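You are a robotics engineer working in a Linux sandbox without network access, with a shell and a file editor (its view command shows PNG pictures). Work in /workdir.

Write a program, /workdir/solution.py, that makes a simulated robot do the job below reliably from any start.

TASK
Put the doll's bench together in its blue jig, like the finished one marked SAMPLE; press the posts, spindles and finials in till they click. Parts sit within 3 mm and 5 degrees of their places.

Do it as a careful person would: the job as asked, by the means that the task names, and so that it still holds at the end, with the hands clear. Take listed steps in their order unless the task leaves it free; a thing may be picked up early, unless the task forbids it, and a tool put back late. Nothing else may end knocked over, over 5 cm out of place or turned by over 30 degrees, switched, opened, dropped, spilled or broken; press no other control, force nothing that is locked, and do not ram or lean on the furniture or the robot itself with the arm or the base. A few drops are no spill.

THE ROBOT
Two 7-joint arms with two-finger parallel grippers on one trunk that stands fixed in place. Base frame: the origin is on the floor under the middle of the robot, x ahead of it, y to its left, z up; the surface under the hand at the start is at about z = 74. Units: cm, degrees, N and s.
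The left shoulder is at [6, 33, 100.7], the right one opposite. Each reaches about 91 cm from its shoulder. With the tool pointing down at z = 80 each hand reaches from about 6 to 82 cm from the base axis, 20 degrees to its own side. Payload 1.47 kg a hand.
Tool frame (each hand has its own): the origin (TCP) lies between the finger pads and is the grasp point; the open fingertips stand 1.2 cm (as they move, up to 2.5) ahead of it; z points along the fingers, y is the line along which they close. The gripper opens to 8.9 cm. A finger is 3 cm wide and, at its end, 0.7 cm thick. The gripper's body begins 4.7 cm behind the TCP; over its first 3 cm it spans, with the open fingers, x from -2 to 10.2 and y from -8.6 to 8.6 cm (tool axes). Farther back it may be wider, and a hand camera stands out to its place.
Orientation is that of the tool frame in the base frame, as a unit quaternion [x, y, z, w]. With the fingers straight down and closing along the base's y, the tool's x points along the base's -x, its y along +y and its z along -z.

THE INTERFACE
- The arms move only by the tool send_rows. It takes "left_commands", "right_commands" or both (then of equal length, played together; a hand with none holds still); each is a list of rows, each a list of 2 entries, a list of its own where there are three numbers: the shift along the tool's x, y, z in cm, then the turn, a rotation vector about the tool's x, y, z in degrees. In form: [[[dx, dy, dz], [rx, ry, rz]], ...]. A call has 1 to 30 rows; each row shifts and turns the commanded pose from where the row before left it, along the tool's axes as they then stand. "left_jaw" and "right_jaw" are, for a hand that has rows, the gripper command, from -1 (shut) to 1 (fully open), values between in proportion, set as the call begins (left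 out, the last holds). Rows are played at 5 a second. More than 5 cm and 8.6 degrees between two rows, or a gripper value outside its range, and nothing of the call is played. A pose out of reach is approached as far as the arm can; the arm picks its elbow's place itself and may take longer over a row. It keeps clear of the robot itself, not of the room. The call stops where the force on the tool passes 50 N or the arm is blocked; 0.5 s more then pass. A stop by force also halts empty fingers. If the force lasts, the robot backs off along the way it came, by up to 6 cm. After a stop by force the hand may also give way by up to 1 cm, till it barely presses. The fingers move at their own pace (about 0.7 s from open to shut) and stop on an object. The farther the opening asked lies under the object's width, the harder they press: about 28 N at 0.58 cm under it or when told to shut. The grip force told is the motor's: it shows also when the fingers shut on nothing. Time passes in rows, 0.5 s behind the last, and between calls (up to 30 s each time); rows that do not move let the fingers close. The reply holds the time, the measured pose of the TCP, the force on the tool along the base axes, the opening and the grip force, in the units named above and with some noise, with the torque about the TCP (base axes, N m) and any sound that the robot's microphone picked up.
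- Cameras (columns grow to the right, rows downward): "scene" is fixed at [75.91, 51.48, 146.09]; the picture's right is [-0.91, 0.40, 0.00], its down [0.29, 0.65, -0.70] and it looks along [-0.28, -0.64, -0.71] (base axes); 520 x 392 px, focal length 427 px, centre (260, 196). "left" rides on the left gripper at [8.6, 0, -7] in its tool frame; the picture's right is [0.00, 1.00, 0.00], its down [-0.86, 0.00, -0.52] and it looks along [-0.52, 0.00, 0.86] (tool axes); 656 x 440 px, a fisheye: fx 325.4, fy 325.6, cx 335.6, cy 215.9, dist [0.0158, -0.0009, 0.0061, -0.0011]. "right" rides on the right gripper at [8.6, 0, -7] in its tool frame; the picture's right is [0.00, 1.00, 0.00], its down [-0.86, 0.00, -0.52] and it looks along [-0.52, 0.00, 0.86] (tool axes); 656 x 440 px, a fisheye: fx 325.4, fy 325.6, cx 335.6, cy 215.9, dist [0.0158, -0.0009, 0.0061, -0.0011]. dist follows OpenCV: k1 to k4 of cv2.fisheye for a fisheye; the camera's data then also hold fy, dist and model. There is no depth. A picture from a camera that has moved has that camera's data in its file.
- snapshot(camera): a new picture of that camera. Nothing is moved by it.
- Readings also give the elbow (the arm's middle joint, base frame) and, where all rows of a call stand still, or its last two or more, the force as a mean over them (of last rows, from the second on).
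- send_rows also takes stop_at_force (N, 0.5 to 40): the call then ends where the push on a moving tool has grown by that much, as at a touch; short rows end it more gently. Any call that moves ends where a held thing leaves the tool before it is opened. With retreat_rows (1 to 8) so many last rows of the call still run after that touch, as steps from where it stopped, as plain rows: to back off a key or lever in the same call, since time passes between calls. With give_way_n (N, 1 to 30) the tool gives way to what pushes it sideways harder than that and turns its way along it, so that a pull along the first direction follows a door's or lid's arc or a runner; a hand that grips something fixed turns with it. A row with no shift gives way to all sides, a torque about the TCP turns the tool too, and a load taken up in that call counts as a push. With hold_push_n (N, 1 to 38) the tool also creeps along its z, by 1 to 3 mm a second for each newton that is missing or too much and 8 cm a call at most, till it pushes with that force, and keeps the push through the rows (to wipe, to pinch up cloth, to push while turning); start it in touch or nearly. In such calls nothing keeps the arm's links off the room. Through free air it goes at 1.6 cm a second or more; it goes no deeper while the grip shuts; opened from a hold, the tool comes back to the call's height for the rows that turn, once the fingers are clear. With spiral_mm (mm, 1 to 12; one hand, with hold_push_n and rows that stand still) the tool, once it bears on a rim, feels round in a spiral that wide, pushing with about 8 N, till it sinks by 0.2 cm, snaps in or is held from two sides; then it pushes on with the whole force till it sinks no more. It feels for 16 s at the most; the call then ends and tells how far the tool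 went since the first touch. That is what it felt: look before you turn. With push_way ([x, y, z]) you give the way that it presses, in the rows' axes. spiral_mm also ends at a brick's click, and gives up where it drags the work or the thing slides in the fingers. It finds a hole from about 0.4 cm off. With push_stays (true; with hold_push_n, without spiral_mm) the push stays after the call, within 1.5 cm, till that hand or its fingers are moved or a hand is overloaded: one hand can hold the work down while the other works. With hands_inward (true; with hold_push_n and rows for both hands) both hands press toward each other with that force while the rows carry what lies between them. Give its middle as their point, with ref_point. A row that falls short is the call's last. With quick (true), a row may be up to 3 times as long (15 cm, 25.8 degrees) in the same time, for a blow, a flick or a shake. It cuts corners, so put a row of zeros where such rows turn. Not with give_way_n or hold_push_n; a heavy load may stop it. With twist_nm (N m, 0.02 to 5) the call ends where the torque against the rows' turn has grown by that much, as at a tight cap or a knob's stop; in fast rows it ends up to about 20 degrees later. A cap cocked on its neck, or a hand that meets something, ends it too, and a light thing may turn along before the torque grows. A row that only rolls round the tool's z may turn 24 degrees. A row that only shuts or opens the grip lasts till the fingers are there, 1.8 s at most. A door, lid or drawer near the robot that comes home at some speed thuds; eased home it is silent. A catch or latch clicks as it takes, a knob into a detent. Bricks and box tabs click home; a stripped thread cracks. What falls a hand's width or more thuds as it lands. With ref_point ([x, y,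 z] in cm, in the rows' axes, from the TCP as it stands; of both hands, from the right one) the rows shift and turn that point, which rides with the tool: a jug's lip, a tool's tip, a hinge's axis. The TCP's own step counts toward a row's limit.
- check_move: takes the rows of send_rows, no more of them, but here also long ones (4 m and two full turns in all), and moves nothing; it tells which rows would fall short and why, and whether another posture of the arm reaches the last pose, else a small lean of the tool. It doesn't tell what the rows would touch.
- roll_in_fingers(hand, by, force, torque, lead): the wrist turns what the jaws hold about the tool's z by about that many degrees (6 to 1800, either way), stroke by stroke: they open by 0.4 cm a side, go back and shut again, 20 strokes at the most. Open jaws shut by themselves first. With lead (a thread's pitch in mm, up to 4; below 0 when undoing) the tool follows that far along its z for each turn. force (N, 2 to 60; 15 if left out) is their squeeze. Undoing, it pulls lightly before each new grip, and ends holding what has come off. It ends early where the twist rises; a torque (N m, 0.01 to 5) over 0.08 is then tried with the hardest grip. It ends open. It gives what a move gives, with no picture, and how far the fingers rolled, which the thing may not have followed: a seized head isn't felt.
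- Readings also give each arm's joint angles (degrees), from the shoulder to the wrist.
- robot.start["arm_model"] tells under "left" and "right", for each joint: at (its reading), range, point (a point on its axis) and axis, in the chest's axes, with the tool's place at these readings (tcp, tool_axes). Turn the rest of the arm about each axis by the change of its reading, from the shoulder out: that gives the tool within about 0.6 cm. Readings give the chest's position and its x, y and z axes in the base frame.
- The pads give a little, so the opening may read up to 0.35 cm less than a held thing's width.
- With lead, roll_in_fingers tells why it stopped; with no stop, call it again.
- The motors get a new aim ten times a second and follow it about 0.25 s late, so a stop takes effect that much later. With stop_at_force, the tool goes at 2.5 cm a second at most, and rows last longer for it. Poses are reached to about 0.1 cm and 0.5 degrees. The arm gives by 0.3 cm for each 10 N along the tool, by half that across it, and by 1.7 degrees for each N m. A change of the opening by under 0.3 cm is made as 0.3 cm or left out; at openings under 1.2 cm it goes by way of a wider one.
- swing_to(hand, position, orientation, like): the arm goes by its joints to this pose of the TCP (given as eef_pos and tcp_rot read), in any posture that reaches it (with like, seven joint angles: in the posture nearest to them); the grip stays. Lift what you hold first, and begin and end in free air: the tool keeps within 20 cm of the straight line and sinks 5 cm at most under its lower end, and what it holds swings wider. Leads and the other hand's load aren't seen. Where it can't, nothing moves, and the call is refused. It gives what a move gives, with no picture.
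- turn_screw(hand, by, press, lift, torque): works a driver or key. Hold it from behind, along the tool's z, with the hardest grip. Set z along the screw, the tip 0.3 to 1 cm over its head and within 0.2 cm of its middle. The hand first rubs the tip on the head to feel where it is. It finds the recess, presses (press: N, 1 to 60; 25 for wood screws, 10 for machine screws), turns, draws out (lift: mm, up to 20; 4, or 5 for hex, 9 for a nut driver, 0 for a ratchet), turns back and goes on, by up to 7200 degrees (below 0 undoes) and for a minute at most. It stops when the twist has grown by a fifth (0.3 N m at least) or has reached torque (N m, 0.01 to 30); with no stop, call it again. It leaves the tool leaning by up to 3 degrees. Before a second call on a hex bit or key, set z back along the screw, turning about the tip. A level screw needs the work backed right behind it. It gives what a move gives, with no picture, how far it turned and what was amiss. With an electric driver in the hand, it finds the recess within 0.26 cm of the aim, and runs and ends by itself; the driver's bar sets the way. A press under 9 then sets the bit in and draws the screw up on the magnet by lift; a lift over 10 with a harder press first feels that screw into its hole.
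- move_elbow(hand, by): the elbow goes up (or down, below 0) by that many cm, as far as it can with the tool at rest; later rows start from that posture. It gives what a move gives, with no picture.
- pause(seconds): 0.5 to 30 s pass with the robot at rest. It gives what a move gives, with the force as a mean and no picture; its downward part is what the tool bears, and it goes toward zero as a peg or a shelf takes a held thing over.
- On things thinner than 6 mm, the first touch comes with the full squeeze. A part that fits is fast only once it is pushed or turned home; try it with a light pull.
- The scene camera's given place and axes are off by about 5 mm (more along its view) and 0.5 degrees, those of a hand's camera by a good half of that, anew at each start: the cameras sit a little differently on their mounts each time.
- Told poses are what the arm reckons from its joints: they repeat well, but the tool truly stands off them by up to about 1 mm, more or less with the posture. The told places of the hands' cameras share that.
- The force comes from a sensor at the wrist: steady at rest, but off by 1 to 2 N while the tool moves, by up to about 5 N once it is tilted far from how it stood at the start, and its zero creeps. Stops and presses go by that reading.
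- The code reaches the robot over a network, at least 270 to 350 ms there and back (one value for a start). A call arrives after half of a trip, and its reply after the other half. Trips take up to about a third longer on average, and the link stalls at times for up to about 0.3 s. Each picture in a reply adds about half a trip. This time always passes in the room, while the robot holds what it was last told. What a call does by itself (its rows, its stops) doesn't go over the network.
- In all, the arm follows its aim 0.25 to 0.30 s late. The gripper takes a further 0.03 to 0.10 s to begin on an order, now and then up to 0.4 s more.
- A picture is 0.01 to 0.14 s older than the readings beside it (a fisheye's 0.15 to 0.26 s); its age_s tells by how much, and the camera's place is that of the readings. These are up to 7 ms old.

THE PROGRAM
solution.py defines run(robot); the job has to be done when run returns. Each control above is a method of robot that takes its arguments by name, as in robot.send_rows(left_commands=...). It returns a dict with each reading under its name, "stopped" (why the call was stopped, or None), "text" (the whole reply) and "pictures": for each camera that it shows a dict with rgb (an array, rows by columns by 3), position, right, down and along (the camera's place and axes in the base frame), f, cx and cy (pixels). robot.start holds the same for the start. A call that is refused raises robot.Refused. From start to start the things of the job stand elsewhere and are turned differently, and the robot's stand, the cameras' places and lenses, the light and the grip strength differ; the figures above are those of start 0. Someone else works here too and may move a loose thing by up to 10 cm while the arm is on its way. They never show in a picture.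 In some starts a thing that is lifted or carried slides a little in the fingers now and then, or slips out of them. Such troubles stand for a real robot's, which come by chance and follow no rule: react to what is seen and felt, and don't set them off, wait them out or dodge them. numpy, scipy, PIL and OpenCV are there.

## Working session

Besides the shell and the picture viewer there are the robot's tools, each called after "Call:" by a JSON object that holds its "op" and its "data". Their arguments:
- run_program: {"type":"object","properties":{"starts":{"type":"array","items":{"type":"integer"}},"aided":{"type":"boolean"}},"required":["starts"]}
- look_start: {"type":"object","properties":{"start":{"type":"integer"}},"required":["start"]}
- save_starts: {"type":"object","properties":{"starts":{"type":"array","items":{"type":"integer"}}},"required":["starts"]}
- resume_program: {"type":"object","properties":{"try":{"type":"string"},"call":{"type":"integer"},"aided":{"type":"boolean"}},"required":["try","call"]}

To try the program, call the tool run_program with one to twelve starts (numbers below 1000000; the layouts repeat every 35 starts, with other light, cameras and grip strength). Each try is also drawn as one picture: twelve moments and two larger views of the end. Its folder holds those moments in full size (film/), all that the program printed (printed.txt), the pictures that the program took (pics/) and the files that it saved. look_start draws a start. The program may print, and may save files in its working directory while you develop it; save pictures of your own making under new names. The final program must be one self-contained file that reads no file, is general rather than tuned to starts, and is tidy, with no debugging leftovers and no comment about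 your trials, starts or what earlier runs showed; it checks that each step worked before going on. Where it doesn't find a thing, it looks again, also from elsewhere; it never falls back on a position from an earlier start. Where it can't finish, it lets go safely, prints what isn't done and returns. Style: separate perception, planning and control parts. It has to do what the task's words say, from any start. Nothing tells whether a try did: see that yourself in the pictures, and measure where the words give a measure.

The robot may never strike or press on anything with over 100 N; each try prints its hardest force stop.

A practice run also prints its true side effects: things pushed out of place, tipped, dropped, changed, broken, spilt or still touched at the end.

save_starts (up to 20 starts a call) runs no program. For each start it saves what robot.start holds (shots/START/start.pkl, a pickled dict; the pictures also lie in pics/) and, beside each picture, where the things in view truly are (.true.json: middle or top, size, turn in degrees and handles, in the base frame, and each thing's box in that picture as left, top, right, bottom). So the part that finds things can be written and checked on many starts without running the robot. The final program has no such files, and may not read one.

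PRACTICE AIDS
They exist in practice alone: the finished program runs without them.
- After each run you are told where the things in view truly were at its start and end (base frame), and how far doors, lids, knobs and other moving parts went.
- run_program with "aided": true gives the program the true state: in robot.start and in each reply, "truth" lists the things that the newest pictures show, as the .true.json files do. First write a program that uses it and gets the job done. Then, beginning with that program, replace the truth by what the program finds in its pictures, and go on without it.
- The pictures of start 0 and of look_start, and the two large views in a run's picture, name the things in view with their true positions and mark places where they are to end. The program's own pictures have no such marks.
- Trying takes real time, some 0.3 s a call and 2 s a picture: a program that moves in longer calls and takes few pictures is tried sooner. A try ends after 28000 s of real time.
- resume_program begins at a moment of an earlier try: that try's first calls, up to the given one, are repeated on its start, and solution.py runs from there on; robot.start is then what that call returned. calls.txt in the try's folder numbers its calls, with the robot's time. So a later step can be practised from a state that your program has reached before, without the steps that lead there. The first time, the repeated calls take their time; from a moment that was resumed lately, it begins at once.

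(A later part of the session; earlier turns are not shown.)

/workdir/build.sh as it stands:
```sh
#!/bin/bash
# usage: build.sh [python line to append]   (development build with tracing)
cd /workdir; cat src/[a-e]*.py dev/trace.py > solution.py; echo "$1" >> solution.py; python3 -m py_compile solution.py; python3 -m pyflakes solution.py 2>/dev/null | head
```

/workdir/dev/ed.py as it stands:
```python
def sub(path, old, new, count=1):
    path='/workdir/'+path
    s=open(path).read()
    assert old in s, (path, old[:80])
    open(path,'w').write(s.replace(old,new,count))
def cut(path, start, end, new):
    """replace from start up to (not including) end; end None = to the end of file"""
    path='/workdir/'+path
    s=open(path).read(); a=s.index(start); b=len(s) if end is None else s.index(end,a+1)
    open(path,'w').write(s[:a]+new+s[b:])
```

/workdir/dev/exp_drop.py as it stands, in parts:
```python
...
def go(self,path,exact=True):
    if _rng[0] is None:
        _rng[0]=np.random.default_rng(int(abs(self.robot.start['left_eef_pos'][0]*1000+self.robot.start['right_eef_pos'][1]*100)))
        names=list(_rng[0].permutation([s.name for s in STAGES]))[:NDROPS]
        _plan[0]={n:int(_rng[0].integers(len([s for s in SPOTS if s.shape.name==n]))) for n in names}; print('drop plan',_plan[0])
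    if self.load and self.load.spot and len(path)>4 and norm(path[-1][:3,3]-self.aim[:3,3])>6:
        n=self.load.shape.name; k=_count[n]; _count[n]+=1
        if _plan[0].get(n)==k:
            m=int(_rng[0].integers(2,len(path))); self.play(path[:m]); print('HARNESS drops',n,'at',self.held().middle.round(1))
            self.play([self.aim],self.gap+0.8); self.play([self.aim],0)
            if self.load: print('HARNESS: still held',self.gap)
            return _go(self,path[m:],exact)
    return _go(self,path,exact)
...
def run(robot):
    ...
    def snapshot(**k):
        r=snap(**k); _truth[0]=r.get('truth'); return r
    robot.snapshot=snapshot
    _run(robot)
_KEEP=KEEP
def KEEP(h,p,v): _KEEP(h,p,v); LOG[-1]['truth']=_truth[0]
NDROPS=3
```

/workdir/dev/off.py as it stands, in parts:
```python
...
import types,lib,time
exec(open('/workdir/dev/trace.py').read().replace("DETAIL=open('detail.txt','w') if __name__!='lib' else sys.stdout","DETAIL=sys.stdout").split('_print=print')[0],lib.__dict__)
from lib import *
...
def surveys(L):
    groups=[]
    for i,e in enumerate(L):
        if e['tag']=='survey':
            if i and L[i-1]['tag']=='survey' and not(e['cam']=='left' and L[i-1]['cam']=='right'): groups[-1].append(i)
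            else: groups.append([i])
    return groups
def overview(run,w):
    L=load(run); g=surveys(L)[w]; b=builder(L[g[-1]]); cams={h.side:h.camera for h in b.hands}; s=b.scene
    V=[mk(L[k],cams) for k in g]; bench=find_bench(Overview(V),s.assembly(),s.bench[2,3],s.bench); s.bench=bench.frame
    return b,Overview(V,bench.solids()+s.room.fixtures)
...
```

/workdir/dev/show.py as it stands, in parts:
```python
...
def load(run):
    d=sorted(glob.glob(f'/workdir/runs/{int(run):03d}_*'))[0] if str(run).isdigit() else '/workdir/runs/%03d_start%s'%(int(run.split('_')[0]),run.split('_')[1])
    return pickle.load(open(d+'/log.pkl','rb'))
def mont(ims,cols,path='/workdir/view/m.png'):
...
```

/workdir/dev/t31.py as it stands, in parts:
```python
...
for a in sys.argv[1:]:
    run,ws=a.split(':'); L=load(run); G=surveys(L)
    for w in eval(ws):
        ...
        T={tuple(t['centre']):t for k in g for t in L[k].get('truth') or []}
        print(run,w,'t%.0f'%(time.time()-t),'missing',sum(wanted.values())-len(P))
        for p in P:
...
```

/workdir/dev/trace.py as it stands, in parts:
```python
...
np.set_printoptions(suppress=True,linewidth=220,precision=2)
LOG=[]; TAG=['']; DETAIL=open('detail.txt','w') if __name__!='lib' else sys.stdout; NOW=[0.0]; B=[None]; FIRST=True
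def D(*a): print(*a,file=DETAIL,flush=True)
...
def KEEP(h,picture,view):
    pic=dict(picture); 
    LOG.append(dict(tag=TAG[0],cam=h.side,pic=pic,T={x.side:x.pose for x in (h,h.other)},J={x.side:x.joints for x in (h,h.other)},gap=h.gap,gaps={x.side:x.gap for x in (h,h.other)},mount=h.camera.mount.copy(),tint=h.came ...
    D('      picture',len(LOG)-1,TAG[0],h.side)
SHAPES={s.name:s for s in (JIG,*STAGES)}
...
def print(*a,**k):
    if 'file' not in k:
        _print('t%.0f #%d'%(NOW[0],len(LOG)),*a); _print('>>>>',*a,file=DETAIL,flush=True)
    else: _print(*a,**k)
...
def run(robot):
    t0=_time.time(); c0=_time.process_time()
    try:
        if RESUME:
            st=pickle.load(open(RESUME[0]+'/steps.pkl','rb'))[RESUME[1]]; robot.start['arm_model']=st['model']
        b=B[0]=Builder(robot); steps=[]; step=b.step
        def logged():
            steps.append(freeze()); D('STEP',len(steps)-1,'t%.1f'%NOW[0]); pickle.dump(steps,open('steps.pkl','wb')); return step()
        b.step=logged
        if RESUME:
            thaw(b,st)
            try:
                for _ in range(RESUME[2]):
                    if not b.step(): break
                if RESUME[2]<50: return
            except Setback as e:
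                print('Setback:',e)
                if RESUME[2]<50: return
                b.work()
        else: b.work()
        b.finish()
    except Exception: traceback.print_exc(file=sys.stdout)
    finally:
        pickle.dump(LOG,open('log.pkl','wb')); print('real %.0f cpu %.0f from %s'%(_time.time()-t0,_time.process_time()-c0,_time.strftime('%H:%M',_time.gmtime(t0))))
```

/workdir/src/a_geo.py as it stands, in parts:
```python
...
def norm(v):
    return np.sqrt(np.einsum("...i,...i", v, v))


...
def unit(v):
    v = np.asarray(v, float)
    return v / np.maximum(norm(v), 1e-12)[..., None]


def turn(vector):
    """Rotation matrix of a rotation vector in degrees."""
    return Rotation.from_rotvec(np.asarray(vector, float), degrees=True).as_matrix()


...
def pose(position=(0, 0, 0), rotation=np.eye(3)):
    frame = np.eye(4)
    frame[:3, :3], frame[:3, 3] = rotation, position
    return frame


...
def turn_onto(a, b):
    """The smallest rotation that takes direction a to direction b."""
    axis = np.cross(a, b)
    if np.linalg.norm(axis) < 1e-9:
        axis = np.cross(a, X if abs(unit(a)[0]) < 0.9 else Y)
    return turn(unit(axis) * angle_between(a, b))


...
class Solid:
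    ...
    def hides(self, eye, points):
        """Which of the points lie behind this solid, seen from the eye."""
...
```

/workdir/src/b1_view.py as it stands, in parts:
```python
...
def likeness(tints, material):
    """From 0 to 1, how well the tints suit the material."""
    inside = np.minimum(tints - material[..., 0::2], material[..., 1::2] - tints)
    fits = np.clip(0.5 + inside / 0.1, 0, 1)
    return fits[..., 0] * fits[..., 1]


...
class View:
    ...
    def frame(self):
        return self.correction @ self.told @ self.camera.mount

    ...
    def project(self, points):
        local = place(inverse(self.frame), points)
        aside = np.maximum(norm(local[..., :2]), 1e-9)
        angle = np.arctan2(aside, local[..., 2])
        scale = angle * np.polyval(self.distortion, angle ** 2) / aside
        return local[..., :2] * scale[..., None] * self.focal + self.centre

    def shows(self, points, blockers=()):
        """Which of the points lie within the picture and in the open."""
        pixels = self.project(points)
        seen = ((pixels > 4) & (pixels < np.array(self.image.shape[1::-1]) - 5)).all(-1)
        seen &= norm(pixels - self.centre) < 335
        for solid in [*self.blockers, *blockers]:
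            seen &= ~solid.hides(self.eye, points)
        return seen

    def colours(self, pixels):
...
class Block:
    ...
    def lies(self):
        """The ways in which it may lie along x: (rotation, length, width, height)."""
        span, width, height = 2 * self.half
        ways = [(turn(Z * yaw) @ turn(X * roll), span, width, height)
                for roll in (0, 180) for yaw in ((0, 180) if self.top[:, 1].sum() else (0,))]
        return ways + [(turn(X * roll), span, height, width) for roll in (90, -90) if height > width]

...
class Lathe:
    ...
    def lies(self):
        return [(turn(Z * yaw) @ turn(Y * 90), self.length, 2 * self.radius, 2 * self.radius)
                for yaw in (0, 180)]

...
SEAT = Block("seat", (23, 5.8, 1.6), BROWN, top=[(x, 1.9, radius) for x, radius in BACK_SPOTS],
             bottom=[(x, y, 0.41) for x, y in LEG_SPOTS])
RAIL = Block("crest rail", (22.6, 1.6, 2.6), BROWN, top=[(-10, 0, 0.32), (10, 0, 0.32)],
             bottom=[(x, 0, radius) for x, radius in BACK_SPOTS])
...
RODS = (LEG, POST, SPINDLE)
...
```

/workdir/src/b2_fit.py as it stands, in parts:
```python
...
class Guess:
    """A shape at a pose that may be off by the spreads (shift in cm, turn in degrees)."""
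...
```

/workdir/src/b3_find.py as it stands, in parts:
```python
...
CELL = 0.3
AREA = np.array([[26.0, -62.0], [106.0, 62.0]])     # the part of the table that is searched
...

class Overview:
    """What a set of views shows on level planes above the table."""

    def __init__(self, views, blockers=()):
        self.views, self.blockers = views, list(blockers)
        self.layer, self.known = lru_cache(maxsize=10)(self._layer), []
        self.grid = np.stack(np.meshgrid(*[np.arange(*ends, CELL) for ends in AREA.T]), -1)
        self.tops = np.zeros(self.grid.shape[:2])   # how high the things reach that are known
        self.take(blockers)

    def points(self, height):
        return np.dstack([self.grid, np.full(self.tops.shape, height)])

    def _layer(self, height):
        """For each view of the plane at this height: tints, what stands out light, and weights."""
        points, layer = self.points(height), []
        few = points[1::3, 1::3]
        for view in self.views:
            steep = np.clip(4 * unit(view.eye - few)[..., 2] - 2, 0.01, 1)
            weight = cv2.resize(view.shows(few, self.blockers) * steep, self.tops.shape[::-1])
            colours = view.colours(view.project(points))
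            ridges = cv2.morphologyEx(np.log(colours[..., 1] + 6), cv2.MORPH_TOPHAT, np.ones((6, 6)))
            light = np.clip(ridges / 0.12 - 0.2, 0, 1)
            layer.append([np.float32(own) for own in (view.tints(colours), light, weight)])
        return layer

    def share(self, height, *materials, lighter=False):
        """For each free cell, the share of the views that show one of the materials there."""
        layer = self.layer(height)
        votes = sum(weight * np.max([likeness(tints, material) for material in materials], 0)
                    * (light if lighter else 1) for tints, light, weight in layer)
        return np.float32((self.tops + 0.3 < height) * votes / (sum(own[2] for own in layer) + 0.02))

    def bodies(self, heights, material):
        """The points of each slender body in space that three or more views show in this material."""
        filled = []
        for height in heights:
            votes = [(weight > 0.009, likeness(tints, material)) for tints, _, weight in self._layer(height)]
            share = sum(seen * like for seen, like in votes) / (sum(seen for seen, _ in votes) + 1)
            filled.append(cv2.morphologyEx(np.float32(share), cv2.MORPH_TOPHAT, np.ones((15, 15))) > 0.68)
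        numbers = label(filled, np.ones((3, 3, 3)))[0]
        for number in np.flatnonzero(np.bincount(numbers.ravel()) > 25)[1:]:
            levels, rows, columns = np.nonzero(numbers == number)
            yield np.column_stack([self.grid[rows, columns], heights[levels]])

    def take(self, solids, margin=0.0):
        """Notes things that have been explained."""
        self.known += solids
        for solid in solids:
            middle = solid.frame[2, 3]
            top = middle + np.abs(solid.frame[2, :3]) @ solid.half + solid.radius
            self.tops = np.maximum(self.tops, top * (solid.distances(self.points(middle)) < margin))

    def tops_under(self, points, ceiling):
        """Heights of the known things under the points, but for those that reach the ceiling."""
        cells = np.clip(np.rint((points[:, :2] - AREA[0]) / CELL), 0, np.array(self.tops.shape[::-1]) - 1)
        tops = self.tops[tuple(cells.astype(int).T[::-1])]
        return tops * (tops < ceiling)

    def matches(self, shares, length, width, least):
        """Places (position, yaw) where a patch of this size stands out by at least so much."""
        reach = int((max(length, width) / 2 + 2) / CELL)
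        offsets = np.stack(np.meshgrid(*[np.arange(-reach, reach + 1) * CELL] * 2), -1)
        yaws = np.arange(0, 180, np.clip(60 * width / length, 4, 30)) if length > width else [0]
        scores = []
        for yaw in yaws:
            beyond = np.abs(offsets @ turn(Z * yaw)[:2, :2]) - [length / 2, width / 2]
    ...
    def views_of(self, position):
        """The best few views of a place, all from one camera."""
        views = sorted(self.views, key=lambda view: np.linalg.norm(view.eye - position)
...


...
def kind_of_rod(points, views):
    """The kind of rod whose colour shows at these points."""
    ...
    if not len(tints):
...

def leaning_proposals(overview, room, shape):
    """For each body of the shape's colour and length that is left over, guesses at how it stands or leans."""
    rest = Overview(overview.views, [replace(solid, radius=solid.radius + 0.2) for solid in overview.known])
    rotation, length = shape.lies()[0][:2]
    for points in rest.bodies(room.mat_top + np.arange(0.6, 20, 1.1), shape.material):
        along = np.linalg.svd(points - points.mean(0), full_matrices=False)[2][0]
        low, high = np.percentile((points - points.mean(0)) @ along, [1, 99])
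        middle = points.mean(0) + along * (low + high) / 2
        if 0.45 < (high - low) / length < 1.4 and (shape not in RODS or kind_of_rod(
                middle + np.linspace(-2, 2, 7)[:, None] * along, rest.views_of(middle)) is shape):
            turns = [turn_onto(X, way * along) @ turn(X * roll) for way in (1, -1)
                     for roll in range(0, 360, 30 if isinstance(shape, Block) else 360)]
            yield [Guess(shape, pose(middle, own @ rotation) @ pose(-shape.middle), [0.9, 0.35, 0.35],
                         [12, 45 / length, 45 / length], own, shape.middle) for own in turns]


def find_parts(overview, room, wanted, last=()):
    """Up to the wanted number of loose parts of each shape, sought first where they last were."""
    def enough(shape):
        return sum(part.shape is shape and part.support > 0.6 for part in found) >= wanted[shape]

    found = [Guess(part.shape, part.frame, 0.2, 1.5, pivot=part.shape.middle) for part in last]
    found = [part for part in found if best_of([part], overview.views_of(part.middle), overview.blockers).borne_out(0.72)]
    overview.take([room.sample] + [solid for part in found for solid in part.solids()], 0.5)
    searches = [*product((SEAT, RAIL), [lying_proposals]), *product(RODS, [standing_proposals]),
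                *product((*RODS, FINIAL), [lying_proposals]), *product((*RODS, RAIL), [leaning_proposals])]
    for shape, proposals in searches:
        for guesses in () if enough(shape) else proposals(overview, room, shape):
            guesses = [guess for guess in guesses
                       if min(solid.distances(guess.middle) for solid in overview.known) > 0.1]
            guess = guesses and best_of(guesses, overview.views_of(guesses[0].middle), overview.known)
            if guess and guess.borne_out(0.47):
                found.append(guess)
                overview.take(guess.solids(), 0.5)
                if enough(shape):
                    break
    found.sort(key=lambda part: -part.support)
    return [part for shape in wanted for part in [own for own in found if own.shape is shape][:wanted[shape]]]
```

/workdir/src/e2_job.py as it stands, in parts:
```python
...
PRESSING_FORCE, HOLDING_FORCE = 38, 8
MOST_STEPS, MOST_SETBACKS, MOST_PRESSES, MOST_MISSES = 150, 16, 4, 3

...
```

```bash
cd /workdir && cp -r src bak/src_27 && sed -i "s/names=list(_rng\[0\].permutation(\[s.name for s in STAGES\]))\[:NDROPS\]/names=[str(n) for n in _rng[0].permutation([s.name for s in STAGES])][:NDROPS]/; s/default_rng(int(abs(/default_rng(SEED+int(abs(/" dev/exp_drop.py && echo "SEED=1" >> dev/exp_drop.py && sed -i 's/^MOST_STEPS, MOST_SETBACKS, MOST_PRESSES, MOST_MISSES = 150, 16, 4, 3/&/' src/e2_job.py && ./build.sh "$(cat dev/exp_drop.py)
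MOST_SETBACKS=11" && tail -4 solution.py
```

```text
def KEEP(h,p,v): _KEEP(h,p,v); LOG[-1]['truth']=_truth[0]
NDROPS=3
SEED=1
MOST_SETBACKS=11
```

Call:
{"op": "run_program", "data": {"starts": [115,121,126,127,132,122], "aided": true}}

```text
start 115: the program ran to its end; ended at 3131 s after 1113 calls; force stops 0; side effects: none; picture: runs/027_start115/film.png
truly, at the start (base frame, cm): blue leg jig middle [68.1, -6.3, 76.7], turned -5.0 degrees; doll bench leg middle [55.0, 29.2, 79.4], turned -90.0 degrees; doll bench leg middle [55.0, 24.8, 79.4], turned -90.0 degrees; doll bench leg middle [55.0, 20.4, 79.4], turned -90.0 degrees; doll bench leg middle [55.0, 16.0, 79.4], turned -90.0 degrees; doll bench seat middle [44.1, 12.0, 75.5], turned -71.0 degrees; crest rail middle [49.8, -25.7, 76.3], turned -85.0 degrees; pale back spindle middle [68.0, -20.5, 79.6], turned -90.0 degrees; pale back spindle middle [68.0, -24.9, 79.6], turned -90.0 degrees; pale back spindle middle [68.0, -29.3, 79.6], turned -90.0 degrees; pale back spindle middle [68.0, -33.7, 79.6], turned -90.0 degrees; pale back spindle middle [68.0, -38.1, 79.6], turned -90.0 degrees; thick back post middle [68.0, 26.0, 79.6], turned -90.0 degrees; thick back post middle [68.0, 20.0, 79.6], turned -90.0 degrees; acorn finial middle [72.4, -49.2, 74.7], turned 38.0 degrees; acorn finial middle [63.0, -19.1, 75.7], turned 73.0 degrees
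truly, at the end (base frame, cm): blue leg jig middle [68.1, -6.3, 76.7], turned -5.0 degrees; doll bench leg middle [60.3, -3.8, 79.8], turned -33.0 degrees; doll bench leg middle [60.0, -7.4, 79.8], turned 119.0 degrees; doll bench leg middle [76.3, -5.3, 79.8], turned -110.0 degrees; doll bench leg middle [75.9, -8.9, 79.8], turned -140.0 degrees; doll bench seat middle [68.2, -6.3, 84.0], turned -5.0 degrees; crest rail middle [68.3, -4.5, 93.1], turned 175.0 degrees; pale back spindle middle [74.9, -5.1, 88.2], turned 134.0 degrees; pale back spindle middle [68.4, -4.5, 88.2], turned -34.0 degrees; pale back spindle middle [71.6, -4.8, 88.2], turned 130.0 degrees; pale back spindle middle [61.8, -3.8, 88.2], turned -110.0 degrees; pale back spindle middle [65.1, -4.1, 88.2], turned -66.0 degrees; thick back post middle [58.4, -3.5, 88.2], turned -96.0 degrees; thick back post middle [78.3, -5.4, 88.2], turned -81.0 degrees; acorn finial middle [91.0, -15.5, 74.8], turned -87.0 degrees; acorn finial middle [58.4, -3.5, 95.1], turned -170.0 degrees
t0 #0 drop plan {'spindle': 0, 'post': 1, 'finial': 0}
t639 #75 HARNESS drops post at [62.6  9.8 91.4]
t643 #75 Setback: the post slipped out of the fingers
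t880 #92 Setback: the post slipped out of the fingers
t1202 #115 Setback: no way was found for the right hand
t1336 #130 HARNESS drops spindle at [ 68.8 -19.6  91.3]
t1340 #130 Setback: the spindle slipped out of the fingers
t2006 #200 HARNESS drops finial at [ 76.8 -16.3  97.4]
t2009 #200 Setback: the finial slipped out of the fingers
t2303 #237 Setback: no finial was found
t2457 #265 Setback: no finial was found
t2629 #293 Setback: no finial was found
t2797 #321 Setback: no finial was found
t2962 #349 Setback: no finial was found
t3128 #377 Setback: no finial was found
t3128 #377 Not done: finial not in place
t3128 #377 real 7332 cpu 1133 from 11:43

start 121: the program ran to its end; ended at 1997 s after 790 calls; force stops 0; side effects: none; picture: runs/027_start121/film.png
truly, at the start (base frame, cm): blue leg jig middle [62.5, 2.0, 76.7], turned -90.0 degrees; doll bench leg middle [55.0, 34.2, 79.4], turned -90.0 degrees; doll bench leg middle [55.0, 29.8, 79.4], turned -90.0 degrees; doll bench leg middle [55.0, 25.4, 79.4], turned -90.0 degrees; doll bench leg middle [55.0, 21.0, 79.4], turned -90.0 degrees; doll bench seat middle [46.9, 24.9, 75.7], turned 89.0 degrees; crest rail middle [84.1, -7.6, 74.8], turned 80.0 degrees; pale back spindle middle [68.0, -15.5, 79.6], turned -90.0 degrees; pale back spindle middle [68.0, -19.9, 79.6], turned -90.0 degrees; pale back spindle middle [68.0, -24.3, 79.6], turned -90.0 degrees; pale back spindle middle [68.0, -28.7, 79.6], turned -90.0 degrees; pale back spindle middle [68.0, -33.1, 79.6], turned -90.0 degrees; thick back post middle [68.0, 31.0, 79.6], turned -90.0 degrees; thick back post middle [68.0, 25.0, 79.6], turned -90.0 degrees; acorn finial middle [63.0, -34.5, 75.7], turned -22.0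 degrees; acorn finial middle [44.7, -6.0, 74.7], turned -112.0 degrees
truly, at the end (base frame, cm): blue leg jig middle [62.5, 2.0, 76.7], turned -90.0 degrees; doll bench leg middle [64.3, -6.0, 79.8], turned 120.0 degrees; doll bench leg middle [60.7, -6.0, 79.8], turned 120.0 degrees; doll bench leg middle [60.8, 9.9, 79.9], turned -30.0 degrees; doll bench leg middle [64.3, 10.0, 79.8], turned 15.0 degrees; doll bench seat middle [53.7, 12.3, 80.7], turned -16.0 degrees; crest rail middle [84.1, -7.6, 74.8], turned 80.0 degrees; pale back spindle middle [68.0, -15.5, 79.6], turned -90.0 degrees; pale back spindle middle [68.0, -19.9, 79.6], turned -90.0 degrees; pale back spindle middle [68.0, -24.3, 79.6], turned -90.0 degrees; pale back spindle middle [68.0, -28.7, 79.6], turned -90.0 degrees; pale back spindle middle [68.0, -33.1, 79.6], turned -90.0 degrees; thick back post middle [68.0, 31.0, 79.6], turned -90.0 degrees; thick back post middle [68.0, 25.0, 79.6], turned -90.0 degrees; acorn finial middle [63.0, -34.5, 75.7], turned -22.0 degrees; acorn finial middle [44.7, -6.0, 74.7], turned -112.0 degrees
t0 #0 drop plan {'seat': 0, 'spindle': 0, 'post': 1}
t438 #59 HARNESS drops seat at [56.1 11.1 89.9]
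t441 #59 Setback: the seat slipped out of the fingers
t558 #87 Setback: no seat was found
t678 #115 Setback: no seat was found
t950 #143 Setback: no seat was found
t1212 #171 Setback: no seat was found
t1344 #199 Setback: no seat was found
t1478 #227 Setback: no seat was found
t1609 #255 Setback: no seat was found
t1736 #283 Setback: no seat was found
t1864 #311 Setback: no seat was found
t1997 #339 Setback: no seat was found
t1997 #339 Not done: seat not in place, post not in place, post not in place, spindle not in place, spindle not in place, spindle not in place, spindle not in place, spindle not in place, crest rail not in place, finial not in place, finial not in place
t1997 #339 real 4634 cpu 506 from 11:43

start 126: the simulator could not run this start; take another

start 127: the program ran to its end; ended at 2157 s after 773 calls; force stops 0; side effects: none; picture: runs/027_start127/film.png
truly, at the start (base frame, cm): blue leg jig middle [69.3, 11.2, 76.7], turned 90.0 degrees; doll bench leg middle [60.0, 39.2, 79.4], turned -90.0 degrees; doll bench leg middle [60.0, 34.8, 79.4], turned -90.0 degrees; doll bench leg middle [60.0, 30.4, 79.4], turned -90.0 degrees; doll bench leg middle [60.0, 26.0, 79.4], turned -90.0 degrees; doll bench seat middle [48.9, 3.9, 75.5], turned 134.0 degrees; crest rail middle [79.1, -3.0, 76.3], turned -78.0 degrees; pale back spindle middle [73.0, -10.5, 79.6], turned -90.0 degrees; pale back spindle middle [73.0, -14.9, 79.6], turned -90.0 degrees; pale back spindle middle [73.0, -19.3, 79.6], turned -90.0 degrees; pale back spindle middle [73.0, -23.7, 79.6], turned -90.0 degrees; pale back spindle middle [73.0, -28.1, 79.6], turned -90.0 degrees; thick back post middle [73.0, 36.0, 79.6], turned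 -90.0 degrees; thick back post middle [73.0, 30.0, 79.6], turned -90.0 degrees; acorn finial middle [75.2, -32.3, 75.7], turned 0.0 degrees; acorn finial middle [85.1, -7.8, 75.7], turned 172.0 degrees
truly, at the end (base frame, cm): blue leg jig middle [69.4, 11.2, 76.7], turned 90.0 degrees; doll bench leg middle [67.6, 19.2, 79.8], turned -90.0 degrees; doll bench leg middle [67.5, 3.2, 79.8], turned -119.0 degrees; doll bench seat middle [69.4, 11.2, 84.0], turned -90.0 degrees; crest rail middle [71.3, 11.2, 93.1], turned -90.0 degrees; pale back spindle middle [71.3, 11.2, 88.2], turned 180.0 degrees; pale back spindle middle [71.3, 7.9, 88.2], turned -120.0 degrees; pale back spindle middle [71.3, 4.6, 88.2], turned 45.0 degrees; pale back spindle middle [71.3, 17.8, 88.2], turned 30.0 degrees; pale back spindle middle [71.3, 14.5, 88.2], turned 46.0 degrees; thick back post middle [71.3, 21.2, 88.2], turned -74.0 degrees; thick back post middle [71.3, 1.2, 88.2], turned -1.0 degrees; acorn finial middle [71.4, 21.2, 95.1], turned 138.0 degrees; acorn finial middle [71.3, 1.2, 95.1], turned -151.0 degrees
t0 #0 drop plan {'crest rail': 0, 'leg': 3, 'finial': 1}
t355 #46 HARNESS drops leg at [64.  28.9 84.7]
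t357 #46 Setback: the leg slipped out of the fingers
t1505 #135 HARNESS drops crest rail at [68.8 10.  98.9]
t1508 #135 Setback: the crest rail slipped out of the fingers
t1955 #180 HARNESS drops finial at [68.4  0.8 97.5]
t1958 #180 Setback: the finial slipped out of the fingers
t2157 #203 The bench is put together.
t2157 #203 real 5559 cpu 347 from 11:43

start 132: the simulator could not run this start; take another

start 122: the simulator could not run this start; take another
```

```bash
cd /workdir; free -m; ls -la runs/027_start126 runs/027_start132 runs/027_start122 2>&1 | head -30; for s in 126 132 122; do tail -3 runs/027_start$s/detail.txt 2>/dev/null | cut -c1-200; done; df -h /workdir | tail -1; du -sh runs; cat /sys/fs/cgroup/memory.max /sys/fs/cgroup/memory.events 2>/dev/null; ps aux --sort=-%cpu | head -5
```

```text
               total        used        free      shared  buff/cache   available
Mem:            3984         358        3472          13         384        3626
Swap:              0           0           0
runs/027_start122:
total 236
drwxr-xr-x  4 agent agent   4096 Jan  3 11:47 .
drwxr-xr-x 55 agent agent   4096 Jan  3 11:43 ..
drwxr-xr-x  2 agent agent  20480 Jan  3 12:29 .link
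-rw-r--r--  1 agent agent  34891 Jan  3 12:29 detail.txt
drwxr-xr-x  2 agent agent  12288 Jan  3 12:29 pics
-rw-r--r--  1 agent agent    257 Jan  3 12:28 printed.txt
-rw-r--r--  1 agent agent 129120 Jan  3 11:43 solution.py
-rw-r--r--  1 agent agent  22748 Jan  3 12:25 steps.pkl

runs/027_start126:
total 224
drwxr-xr-x  4 agent agent   4096 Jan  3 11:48 .
drwxr-xr-x 55 agent agent   4096 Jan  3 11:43 ..
drwxr-xr-x  2 agent agent  20480 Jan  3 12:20 .link
-rw-r--r--  1 agent agent  28638 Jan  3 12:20 detail.txt
drwxr-xr-x  2 agent agent  12288 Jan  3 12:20 pics
-rw-r--r--  1 agent agent    191 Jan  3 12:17 printed.txt
-rw-r--r--  1 agent agent 129120 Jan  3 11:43 solution.py
-rw-r--r--  1 agent agent  17237 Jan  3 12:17 steps.pkl

runs/027_start132:
total 204
drwxr-xr-x  4 agent agent   4096 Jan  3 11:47 .
drwxr-xr-x 55 agent agent   4096 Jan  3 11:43 ..
drwxr-xr-x  2 agent agent  16384 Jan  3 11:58 .link
-rw-r--r--  1 agent agent  23145 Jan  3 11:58 detail.txt
drwxr-xr-x  2 agent agent   4096 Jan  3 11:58 pics
-rw-r--r--  1 agent agent    201 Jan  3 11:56 printed.txt
      r t710.9 n6 p[ 65.91 -45.04  97.09] e[ 0.21  0.02 -0.02] a[-0.  -0.  -0.3] F[ 0.4 -0.3 -0.3] g8.89   
      picture 112 survey right
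      r t720.5 n5 p[ 56.13 -54.94 100.69] e[0.15 0.05 0.  ] a[ 0.1 -0.2 -0.2] F[ 0.  -0.5  0. ] g8.89   
      r t546.3 n6 p[ 69.6  -47.31  97.07] e[ 0.16 -0.02 -0.04] a[ 0.  -0.3 -0.1] F[ 0.2 -0.1  0.1] g8.89   
      picture 82 survey right
      r t549.2 n7 p[ 56.05 -54.96 100.7 ] e[0.07 0.04 0.01] a[ 0.1 -0.2  0.1] F[0.1 0.  0.5] g8.89   
      r t930.6 n6 p[ 69.52 -47.25  97.06] e[ 0.08  0.04 -0.05] a[ 0.1 -0.2  0.2] F[-0.3 -0.5  0. ] g8.87   
      picture 105 survey right
      r t934.0 n7 p[ 55.99 -55.04 100.7 ] e[ 0.   -0.04  0.  ] a[ 0.  -0.1  0. ] F[-0.1 -0.4 -0.1] g8.87   
/dev/vda        252G  8.3G   73G  11% /
6.8G	runs
USER       PID %CPU %MEM    VSZ   RSS TTY      STAT START   TIME COMMAND
root        51  2.0  0.0      0     0 ?        S    Jan02  18:51 [kswapd0]
root         1  0.5  0.3  66472 14188 ?        S<Ll Jan02   4:44 /process_api --firecracker-init --addr 0.0.0.0:2024 --max-ws-buffer-size 32768 --block-local-connections --log-vsock-port 5002 --control-vsock-port 5001 --listen-vsock-port 2024 --tcp-readiness-only --auth-required
root      5857  0.4  0.0      0     0 ?        I    12:36   0:19 [kdamond.0]
```

```bash
cd /workdir && grep -v '^      ' runs/027_start115/detail.txt | awk '/HARNESS drops post/{f=1} f' | grep -v '^  miss\|^  lower\|^  push\|^SURVEY\|^  measure\|^  judge\|^  refit\|^  watch' | cut -c1-200 | head -70; grep -B6 'no way was found for the right' runs/027_start115/detail.txt | cut -c1-200; grep -B8 'post slipped' runs/027_start115/detail.txt | tail -9 | cut -c1-200
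```

```text
>>>> HARNESS drops post at [62.6  9.8 91.4]
>>>> Setback: the post slipped out of the fingers
    post [66.1 13.1 75.8] 0.76 | spin [ 68.  -29.3  79.7] 0.99 | spin [ 68.  -33.6  79.7] 0.98 | spin [ 68.  -38.   79.7] 0.94 | spin [ 68.  -24.8  79.7] 0.89 | spin [ 68.  -20.4  79.7] 0.88 | cres [ 
STEP 18 t834.0
PICK t834 ('post', 'left', array([66.1, 13.1, 75.8]), 'cost 2.4 lean 14', 5)
PICK t851 ('post', 'left', array([66.1, 13.1, 75.8]), 'cost 2.4 lean 14', 5)
>>>> Setback: the post slipped out of the fingers
    post [66.4 12.6 75.8] 0.77 | spin [ 68.  -38.   79.6] 0.99 | spin [ 68.  -29.2  79.6] 0.99 | spin [ 68.  -33.6  79.6] 0.98 | spin [ 68.  -24.8  79.7] 0.95 | spin [ 68.  -20.4  79.7] 0.95 | cres [ 
STEP 19 t1105.2
PICK t1105 ('post', 'left', array([66.4, 12.6, 75.8]), 'cost 3.2 lean 14', 5)
PICK t1123 ('post', 'left', array([66.4, 12.6, 75.8]), 'cost 3.2 lean 15', 5)
STEP 20 t1146.8
STEP 21 t1178.5
PRESS t1178 left cost 1.4 lean 0 15
>>>> Setback: no way was found for the right hand
    spin [ 68.  -24.8  79.7] 0.97 | spin [ 68.  -20.4  79.7] 0.96 | spin [ 68.  -29.2  79.6] 0.96 | spin [ 68.  -33.6  79.6] 0.95 | spin [ 68.  -38.   79.7] 0.90 | cres [ 49.8 -25.6  76.4] 0.97 | fini
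STEP 22 t1266.3
PRESS t1266 left cost 1.5 lean 0 15
STEP 23 t1310.0
STEP 24 t1310.0
PICK t1310 ('spindle', 'right', array([ 68. , -20.4,  79.7]), 'cost 1.8 lean 25', 11)
STEP 25 t1333.9
>>>> HARNESS drops spindle at [ 68.8 -19.6  91.3]
>>>> Setback: the spindle slipped out of the fingers
    spin [ 68.  -33.6  79.7] 0.96 | spin [ 68.  -38.1  79.7] 0.94 | spin [ 65.4 -14.9  75.8] 0.94 | spin [ 68.  -24.8  79.7] 0.90 | spin [ 68.  -29.2  79.7] 0.86 | cres [ 49.8 -25.6  76.4] 0.85 | fini
STEP 26 t1404.4
PICK t1404 ('spindle', 'right', array([ 65.4, -14.9,  75.8]), 'cost 2.3 lean 15', None)
PICK t1422 ('spindle', 'right', array([ 65.4, -15. ,  75.7]), 'cost 2.3 lean 15', None)
STEP 27 t1438.1
PUT [58.45  6.   75.61] yaw 180.0 tilt 90.0 3.0
STEP 28 t1453.2
PICK t1453 ('spindle', 'right', array([54. ,  6. , 75.6]), 'cost 2.0 lean 30', 11)
PICK t1473 ('spindle', 'right', array([54.1,  6.2, 75.5]), 'cost 2.1 lean 30', 11)
STEP 29 t1490.7
STEP 30 t1524.6
PRESS t1525 right cost 3.4 lean 20 False
STEP 31 t1553.8
PICK t1554 ('spindle', 'right', array([ 68. , -29.2,  79.7]), 'cost 1.5 lean 25', 10)
STEP 32 t1570.9
STEP 33 t1613.2
PRESS t1613 right cost 1.8 lean 10 False
STEP 34 t1640.1
PICK t1640 ('spindle', 'right', array([ 68. , -24.8,  79.7]), 'cost 1.5 lean 25', 9)
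STEP 35 t1656.2
STEP 36 t1691.2
PRESS t1691 right cost 1.2 lean 10 False
STEP 37 t1718.7
PICK t1719 ('spindle', 'right', array([ 68. , -33.6,  79.7]), 'cost 1.4 lean 10', 7)
STEP 38 t1736.9
STEP 39 t1765.5
PRESS t1766 right cost 0.4 lean 0 False
STEP 40 t1796.0
PICK t1796 ('spindle', 'right', array([ 68. , -38.1,  79.7]), 'cost 1.4 lean 10', 8)
STEP 41 t1810.8
STEP 42 t1852.5
PRESS t1852 right cost 0.9 lean 0 False
STEP 43 t1881.0
STEP 44 t1881.0
PICK t1881 ('crest rail', 'right', array([ 49.8, -25.6,  76.4]), 'cost 2.0 lean 15', 12)
PICK t1894 ('crest rail', 'right', array([ 49.8, -25.7,  76.3]), 'cost 2.0 lean 15', 12)
STEP 45 t1912.6
STEP 46 t1957.4
STEP 47 t1957.4
PICK t1957 ('finial', 'right', array([ 72.4, -49.1,  74.7]), 'cost 1.9 lean 1', 14)
PICK t1982 ('finial', 'right', array([ 72.4, -49.1,  74.7]), 'cost 1.8 lean 0', 14)
STEP 48 t2000.5
>>>> HARNESS drops finial at [ 76.8 -16.3  97.4]
>>>> Setback: the finial slipped out of the fingers
    fini [ 63.  -19.   75.7] 0.89
    fini [ 63.  -19.   75.7] 0.95
PRESS t1178 left cost 1.4 lean 0 15
      r t1186.7 n17 p[ 55.67 -54.97 100.68] e[-0.32  0.03 -0.02] a[-0.1 -0.1 -0.5] F[-0.6  0.1  0.4] g8.88   
      l t1193.7 n28 p[ 56.04  54.91 100.63] e[ 0.03 -0.09 -0.07] a[ 0.   0.1 -0. ] F[0.5 0.6 0. ] g2.83   
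      l t1195.4 n1 p[ 56.04  54.92 100.61] e[ 0.03 -0.08 -0.09] a[ 0.   0.1 -0. ] F[0.5 0.6 0. ] g0.00 [-1.0]  
      l t1199.7 n16 p[58.31 -3.64 97.18] e[-0.03 -0.15 -0.07] a[-0.2  0.  -0.1] F[0.2 0.1 0.2] g0.00   
      r t1201.6 n1 p[ 55.7  -54.95 100.75] e[-0.29  0.05  0.05] a[-0.2 -0.3 -0.3] F[-0.2  0.   0.5] g0.00 [-1.0]  
>>>> Setback: no way was found for the right hand
      l t857.3 n10 p[67.96 14.66 81.43] e[ 0.23 -0.05 -0.04] a[ 0.  -0.3 -0.1] F[ 0.6  1.6 -0.4] g2.59   
      picture 91 recheck left
  refit recheck moved [-0.   -0.02 -0.  ] turn 0.2 sup 0.99 n150
      l t859.7 n2 p[67.97 14.5  80.98] e[ 0.24 -0.18  0.01] a[-0.  -0.3 -0.3] F[ 0.8  1.3 -0.1] g2.59   
      l t863.5 n12 p[67.9  14.52 77.86] e[ 0.17 -0.16  0.29] a[-0.  -0.3 -0.3] F[1.1 1.  0.3] g2.59 [3.5] row 12 (left hand): F; row's line, as far along as the tool got 
      l t864.8 n1 p[68.08 14.4  77.97] e[ 0.18 -0.12  0.03] a[ 0.1 -0.1 -0. ] F[ 0.6  1.1 -0.3] g2.59   
      l t869.1 n1 p[68.14 14.47 78.  ] e[ 0.24 -0.05  0.06] a[ 0.1 -0.1 -0. ] F[0.8 1.3 0.4] g1.48 [-1.0]  
      l t880.3 n4 p[68.08 14.43 81.39] e[ 0.18 -0.09 -0.05] a[ 0.1 -0.1 -0. ] F[ 0.9  1.3 -0.2] g0.00  row 4 (left hand): the held thing left the tool; the commanded pose is now the measured one 
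>>>> Setback: the post slipped out of the fingers
```

```bash
cd /workdir/dev && python3 - <<'E'
from ed import *
cut('src/b3_find.py','class Overview:','    def take(','''class Overview:
    """What a set of views shows on level planes above the table."""

    def __init__(self, views, blockers=()):
        self.views, self.blockers = views, list(blockers)
        self.layers, self.masks = {}, {}
        self.grid = np.stack(np.meshgrid(*[np.arange(*ends, CELL) for ends in AREA.T]), -1)
        self.known, self.tops = [], np.zeros(self.grid.shape[:2])   # what is explained, and how high it is
        self.take(blockers)

    def points(self, height):
        return np.dstack([self.grid, np.full(self.tops.shape, height)])

    def layer(self, height):
        """For each view, on a coarser grid: where the plane at this height shows in it, and how well."""
        if height not in self.layers:
            points = self.points(height)[1::3, 1::3]
            self.layers[height] = [np.float32(np.dstack([
                view.project(points),
                view.shows(points, self.blockers) * np.clip(4 * unit(view.eye - points)[..., 2] - 2, 0.01, 1)]))
                for view in self.views]
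        return self.layers[height]

    def mask(self, view, materials):
        """From 0 to 255, how well each pixel of a view suits one of the materials."""
        key = view, np.array(materials).tobytes()
        if key not in self.masks:
            tints = view.tints(view.image)
            self.masks[key] = np.uint8(255 * np.max([likeness(tints, material) for material in materials], 0))
        return self.masks[key]

    def votes(self, height, materials, lighter=False):
        """For each view and cell: how well it shows one of the materials, and how much the view counts."""
        for view, coarse in zip(self.views, self.layer(height)):
            *pixels, weight = cv2.split(cv2.resize(coarse, self.tops.shape[::-1]))
            like = cv2.remap(self.mask(view, materials), *pixels, cv2.INTER_LINEAR) / np.float32(255)
            if lighter:
                green = cv2.remap(view.image, *pixels, cv2.INTER_LINEAR, borderMode=cv2.BORDER_REPLICATE)[..., 1]
                like *= np.clip(cv2.morphologyEx(np.log(green + 6), cv2.MORPH_TOPHAT, np.ones((6, 6))) / 0.12 - 0.2, 0, 1)
            yield like, weight

    def share(self, height, *materials, lighter=False):
        """For each free cell, the share of the views that show one of the materials there."""
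        votes, total = sum(np.array([like * weight, weight]) for like, weight in self.votes(height, materials, lighter))
        return (self.tops + 0.3 < height) * votes / (total + np.float32(0.02))

    def bodies(self, heights, material, width):
        """The points of each body of at most this width that three or more views show in the material."""
        brush, filled = np.ones((int(width / CELL),) * 2), []
        for height in heights:
            votes, total = sum(np.array([like, np.ones_like(like)]) * (weight > 0.009)
                               for like, weight in self.votes(height, [material]))
            filled.append(cv2.morphologyEx(votes / (total + 1), cv2.MORPH_TOPHAT, brush) > 0.68)
        numbers = label(filled, np.ones((3, 3, 3)))[0]
        for number in np.flatnonzero(np.bincount(numbers.ravel()) > 25)[1:]:
            levels, rows, columns = np.nonzero(numbers == number)
            yield np.column_stack([self.grid[rows, columns], heights[levels]])

''')
sub('src/b1_view.py','''        for solid in [*self.blockers, *blockers]:
            seen &= ~solid.hides(self.eye, points)
        return seen
''','''        eye, inside, hidden = self.eye, points[seen], np.zeros(seen.sum(), bool)
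        rays = unit(inside - eye)
        for solid in [*self.blockers, *blockers]:
            offset = solid.frame[:3, 3] - eye
            near = offset @ offset - (rays @ offset) ** 2 < (norm(solid.half + solid.radius)) ** 2
            if near.any():
                hidden[near] |= solid.hides(eye, inside[near])
        seen[seen] = ~hidden
        return seen
''')
cut('src/b3_find.py','def leaning_proposals(','def find_parts(','''def leaning_proposals(overview, room, shape):
    """For each body of the shape's colour and length that is left over, guesses at how it stands or leans."""
    rest = Overview(overview.views, [replace(solid, radius=solid.radius + 0.2) for solid in overview.known])
    rest.masks = overview.masks
    rotation, length, width, _ = shape.lies()[0]
    for points in rest.bodies(room.mat_top + np.arange(0.6, 20, 1.1), shape.material, width + 3):
        along = np.linalg.svd(points - points.mean(0), full_matrices=False)[2][0]
        low, high = np.percentile((points - points.mean(0)) @ along, [1, 99])
        middle = points.mean(0) + along * (low + high) / 2
        if 0.45 < (high - low) / length < 1.4 and (shape not in RODS or kind_of_rod(
                middle + np.linspace(-2, 2, 7)[:, None] * along, rest.views_of(middle)) is shape):
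            turns = [turn_onto(X, way * along) @ turn(X * roll) for way in (1, -1)
                     for roll in range(0, 360, 30 if isinstance(shape, Block) else 360)]
            yield [Guess(shape, pose(middle, own @ rotation) @ pose(-shape.middle), [0.9, 0.35, 0.35],
                         [12, 45 / length, 45 / length], own, shape.middle) for own in turns]


''')
sub('src/b3_find.py','*product((*RODS, RAIL), [leaning_proposals])]','*product((SEAT, RAIL, *RODS), [leaning_proposals])]')
# the development log goes to disk piece by piece
sub('dev/trace.py',"    D('      picture',len(LOG)-1,TAG[0],h.side)","    LOG[-1]['truth']=TRUTH[0]\n    with open('log.pkl','ab') as f: pickle.dump(LOG[-1],f)\n    LOG[-1]=None\n    D('      picture',len(LOG)-1,TAG[0],h.side)")
sub('dev/trace.py',"LOG=[]; TAG","TRUTH=[None]; LOG=[]; TAG")
sub('dev/trace.py',"pickle.dump(LOG,open('log.pkl','wb')); print('real %.0f cpu %.0f from %s'%(_time.time()-t0,_time.process_time()-c0,_time.strftime('%H:%M',_time.gmtime(t0))))","import resource; print('real %.0f cpu %.0f MB %.0f'%(_time.time()-t0,_time.process_time()-c0,resource.getrusage(0).ru_maxrss/1024))")
sub('dev/show.py',"    return pickle.load(open(d+'/log.pkl','rb'))","""    f=open(d+'/log.pkl','rb'); L=pickle.load(f)
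    if isinstance(L,list): return L
    L=[L]
    while f.peek(1): L.append(pickle.load(f))
    return L""")
s=open('exp_drop.py').read().replace("_truth[0]=r.get","TRUTH[0]=r.get").replace("_KEEP=KEEP\ndef KEEP(h,p,v): _KEEP(h,p,v); LOG[-1]['truth']=_truth[0]\n","")
open('exp_drop.py','w').write(s)
sub('dev/t31.py',"L=load(run); G=surveys(L)","L=load(run); G=surveys(L); import resource")
sub('dev/t31.py',"'missing',sum","'MB %.0f'%(resource.getrusage(0).ru_maxrss/1024),'missing',sum")
E
grep -n "def likeness" -A6 ../src/b1_view.py; OMP_NUM_THREADS=1 python3 t31.py "27_121:[1,2,3]" 26_80:[1] "26_86:[1,2,3]"
```

```text
19:def likeness(tints, material):
20-    """From 0 to 1, how well the tints suit the material."""
21-    inside = np.minimum(tints - material[..., 0::2], material[..., 1::2] - tints)
22-    fits = np.clip(0.5 + inside / 0.1, 0, 1)
23-    return fits[..., 0] * fits[..., 1]
24-
25-
27_121 1 t10 MB 537 missing 0
27_121 2 t8 MB 582 missing 0
27_121 3 t8 MB 586 missing 0
    seat [56.5 11.5 82.4] tilt 32 sup 0.77 [([53.7, 12.3, 80.7], 31)]
26_80 1 t5 MB 887 missing 0
    leg [56.8 24.6 80.1] tilt 28 sup 0.96 [([56.8, 24.7, 80.1], 28)]
26_86 1 t7 MB 995 missing 0
    leg [62.6 -0.7 82.9] tilt 0 sup 0.97 [([62.6, -0.7, 82.8], 0)]
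26_86 2 t5 MB 995 missing 1
26_86 3 t5 MB 995 missing 0
    leg [62.6 -0.7 82.9] tilt 0 sup 0.99 [([62.6, -0.7, 82.8], 0)]
```

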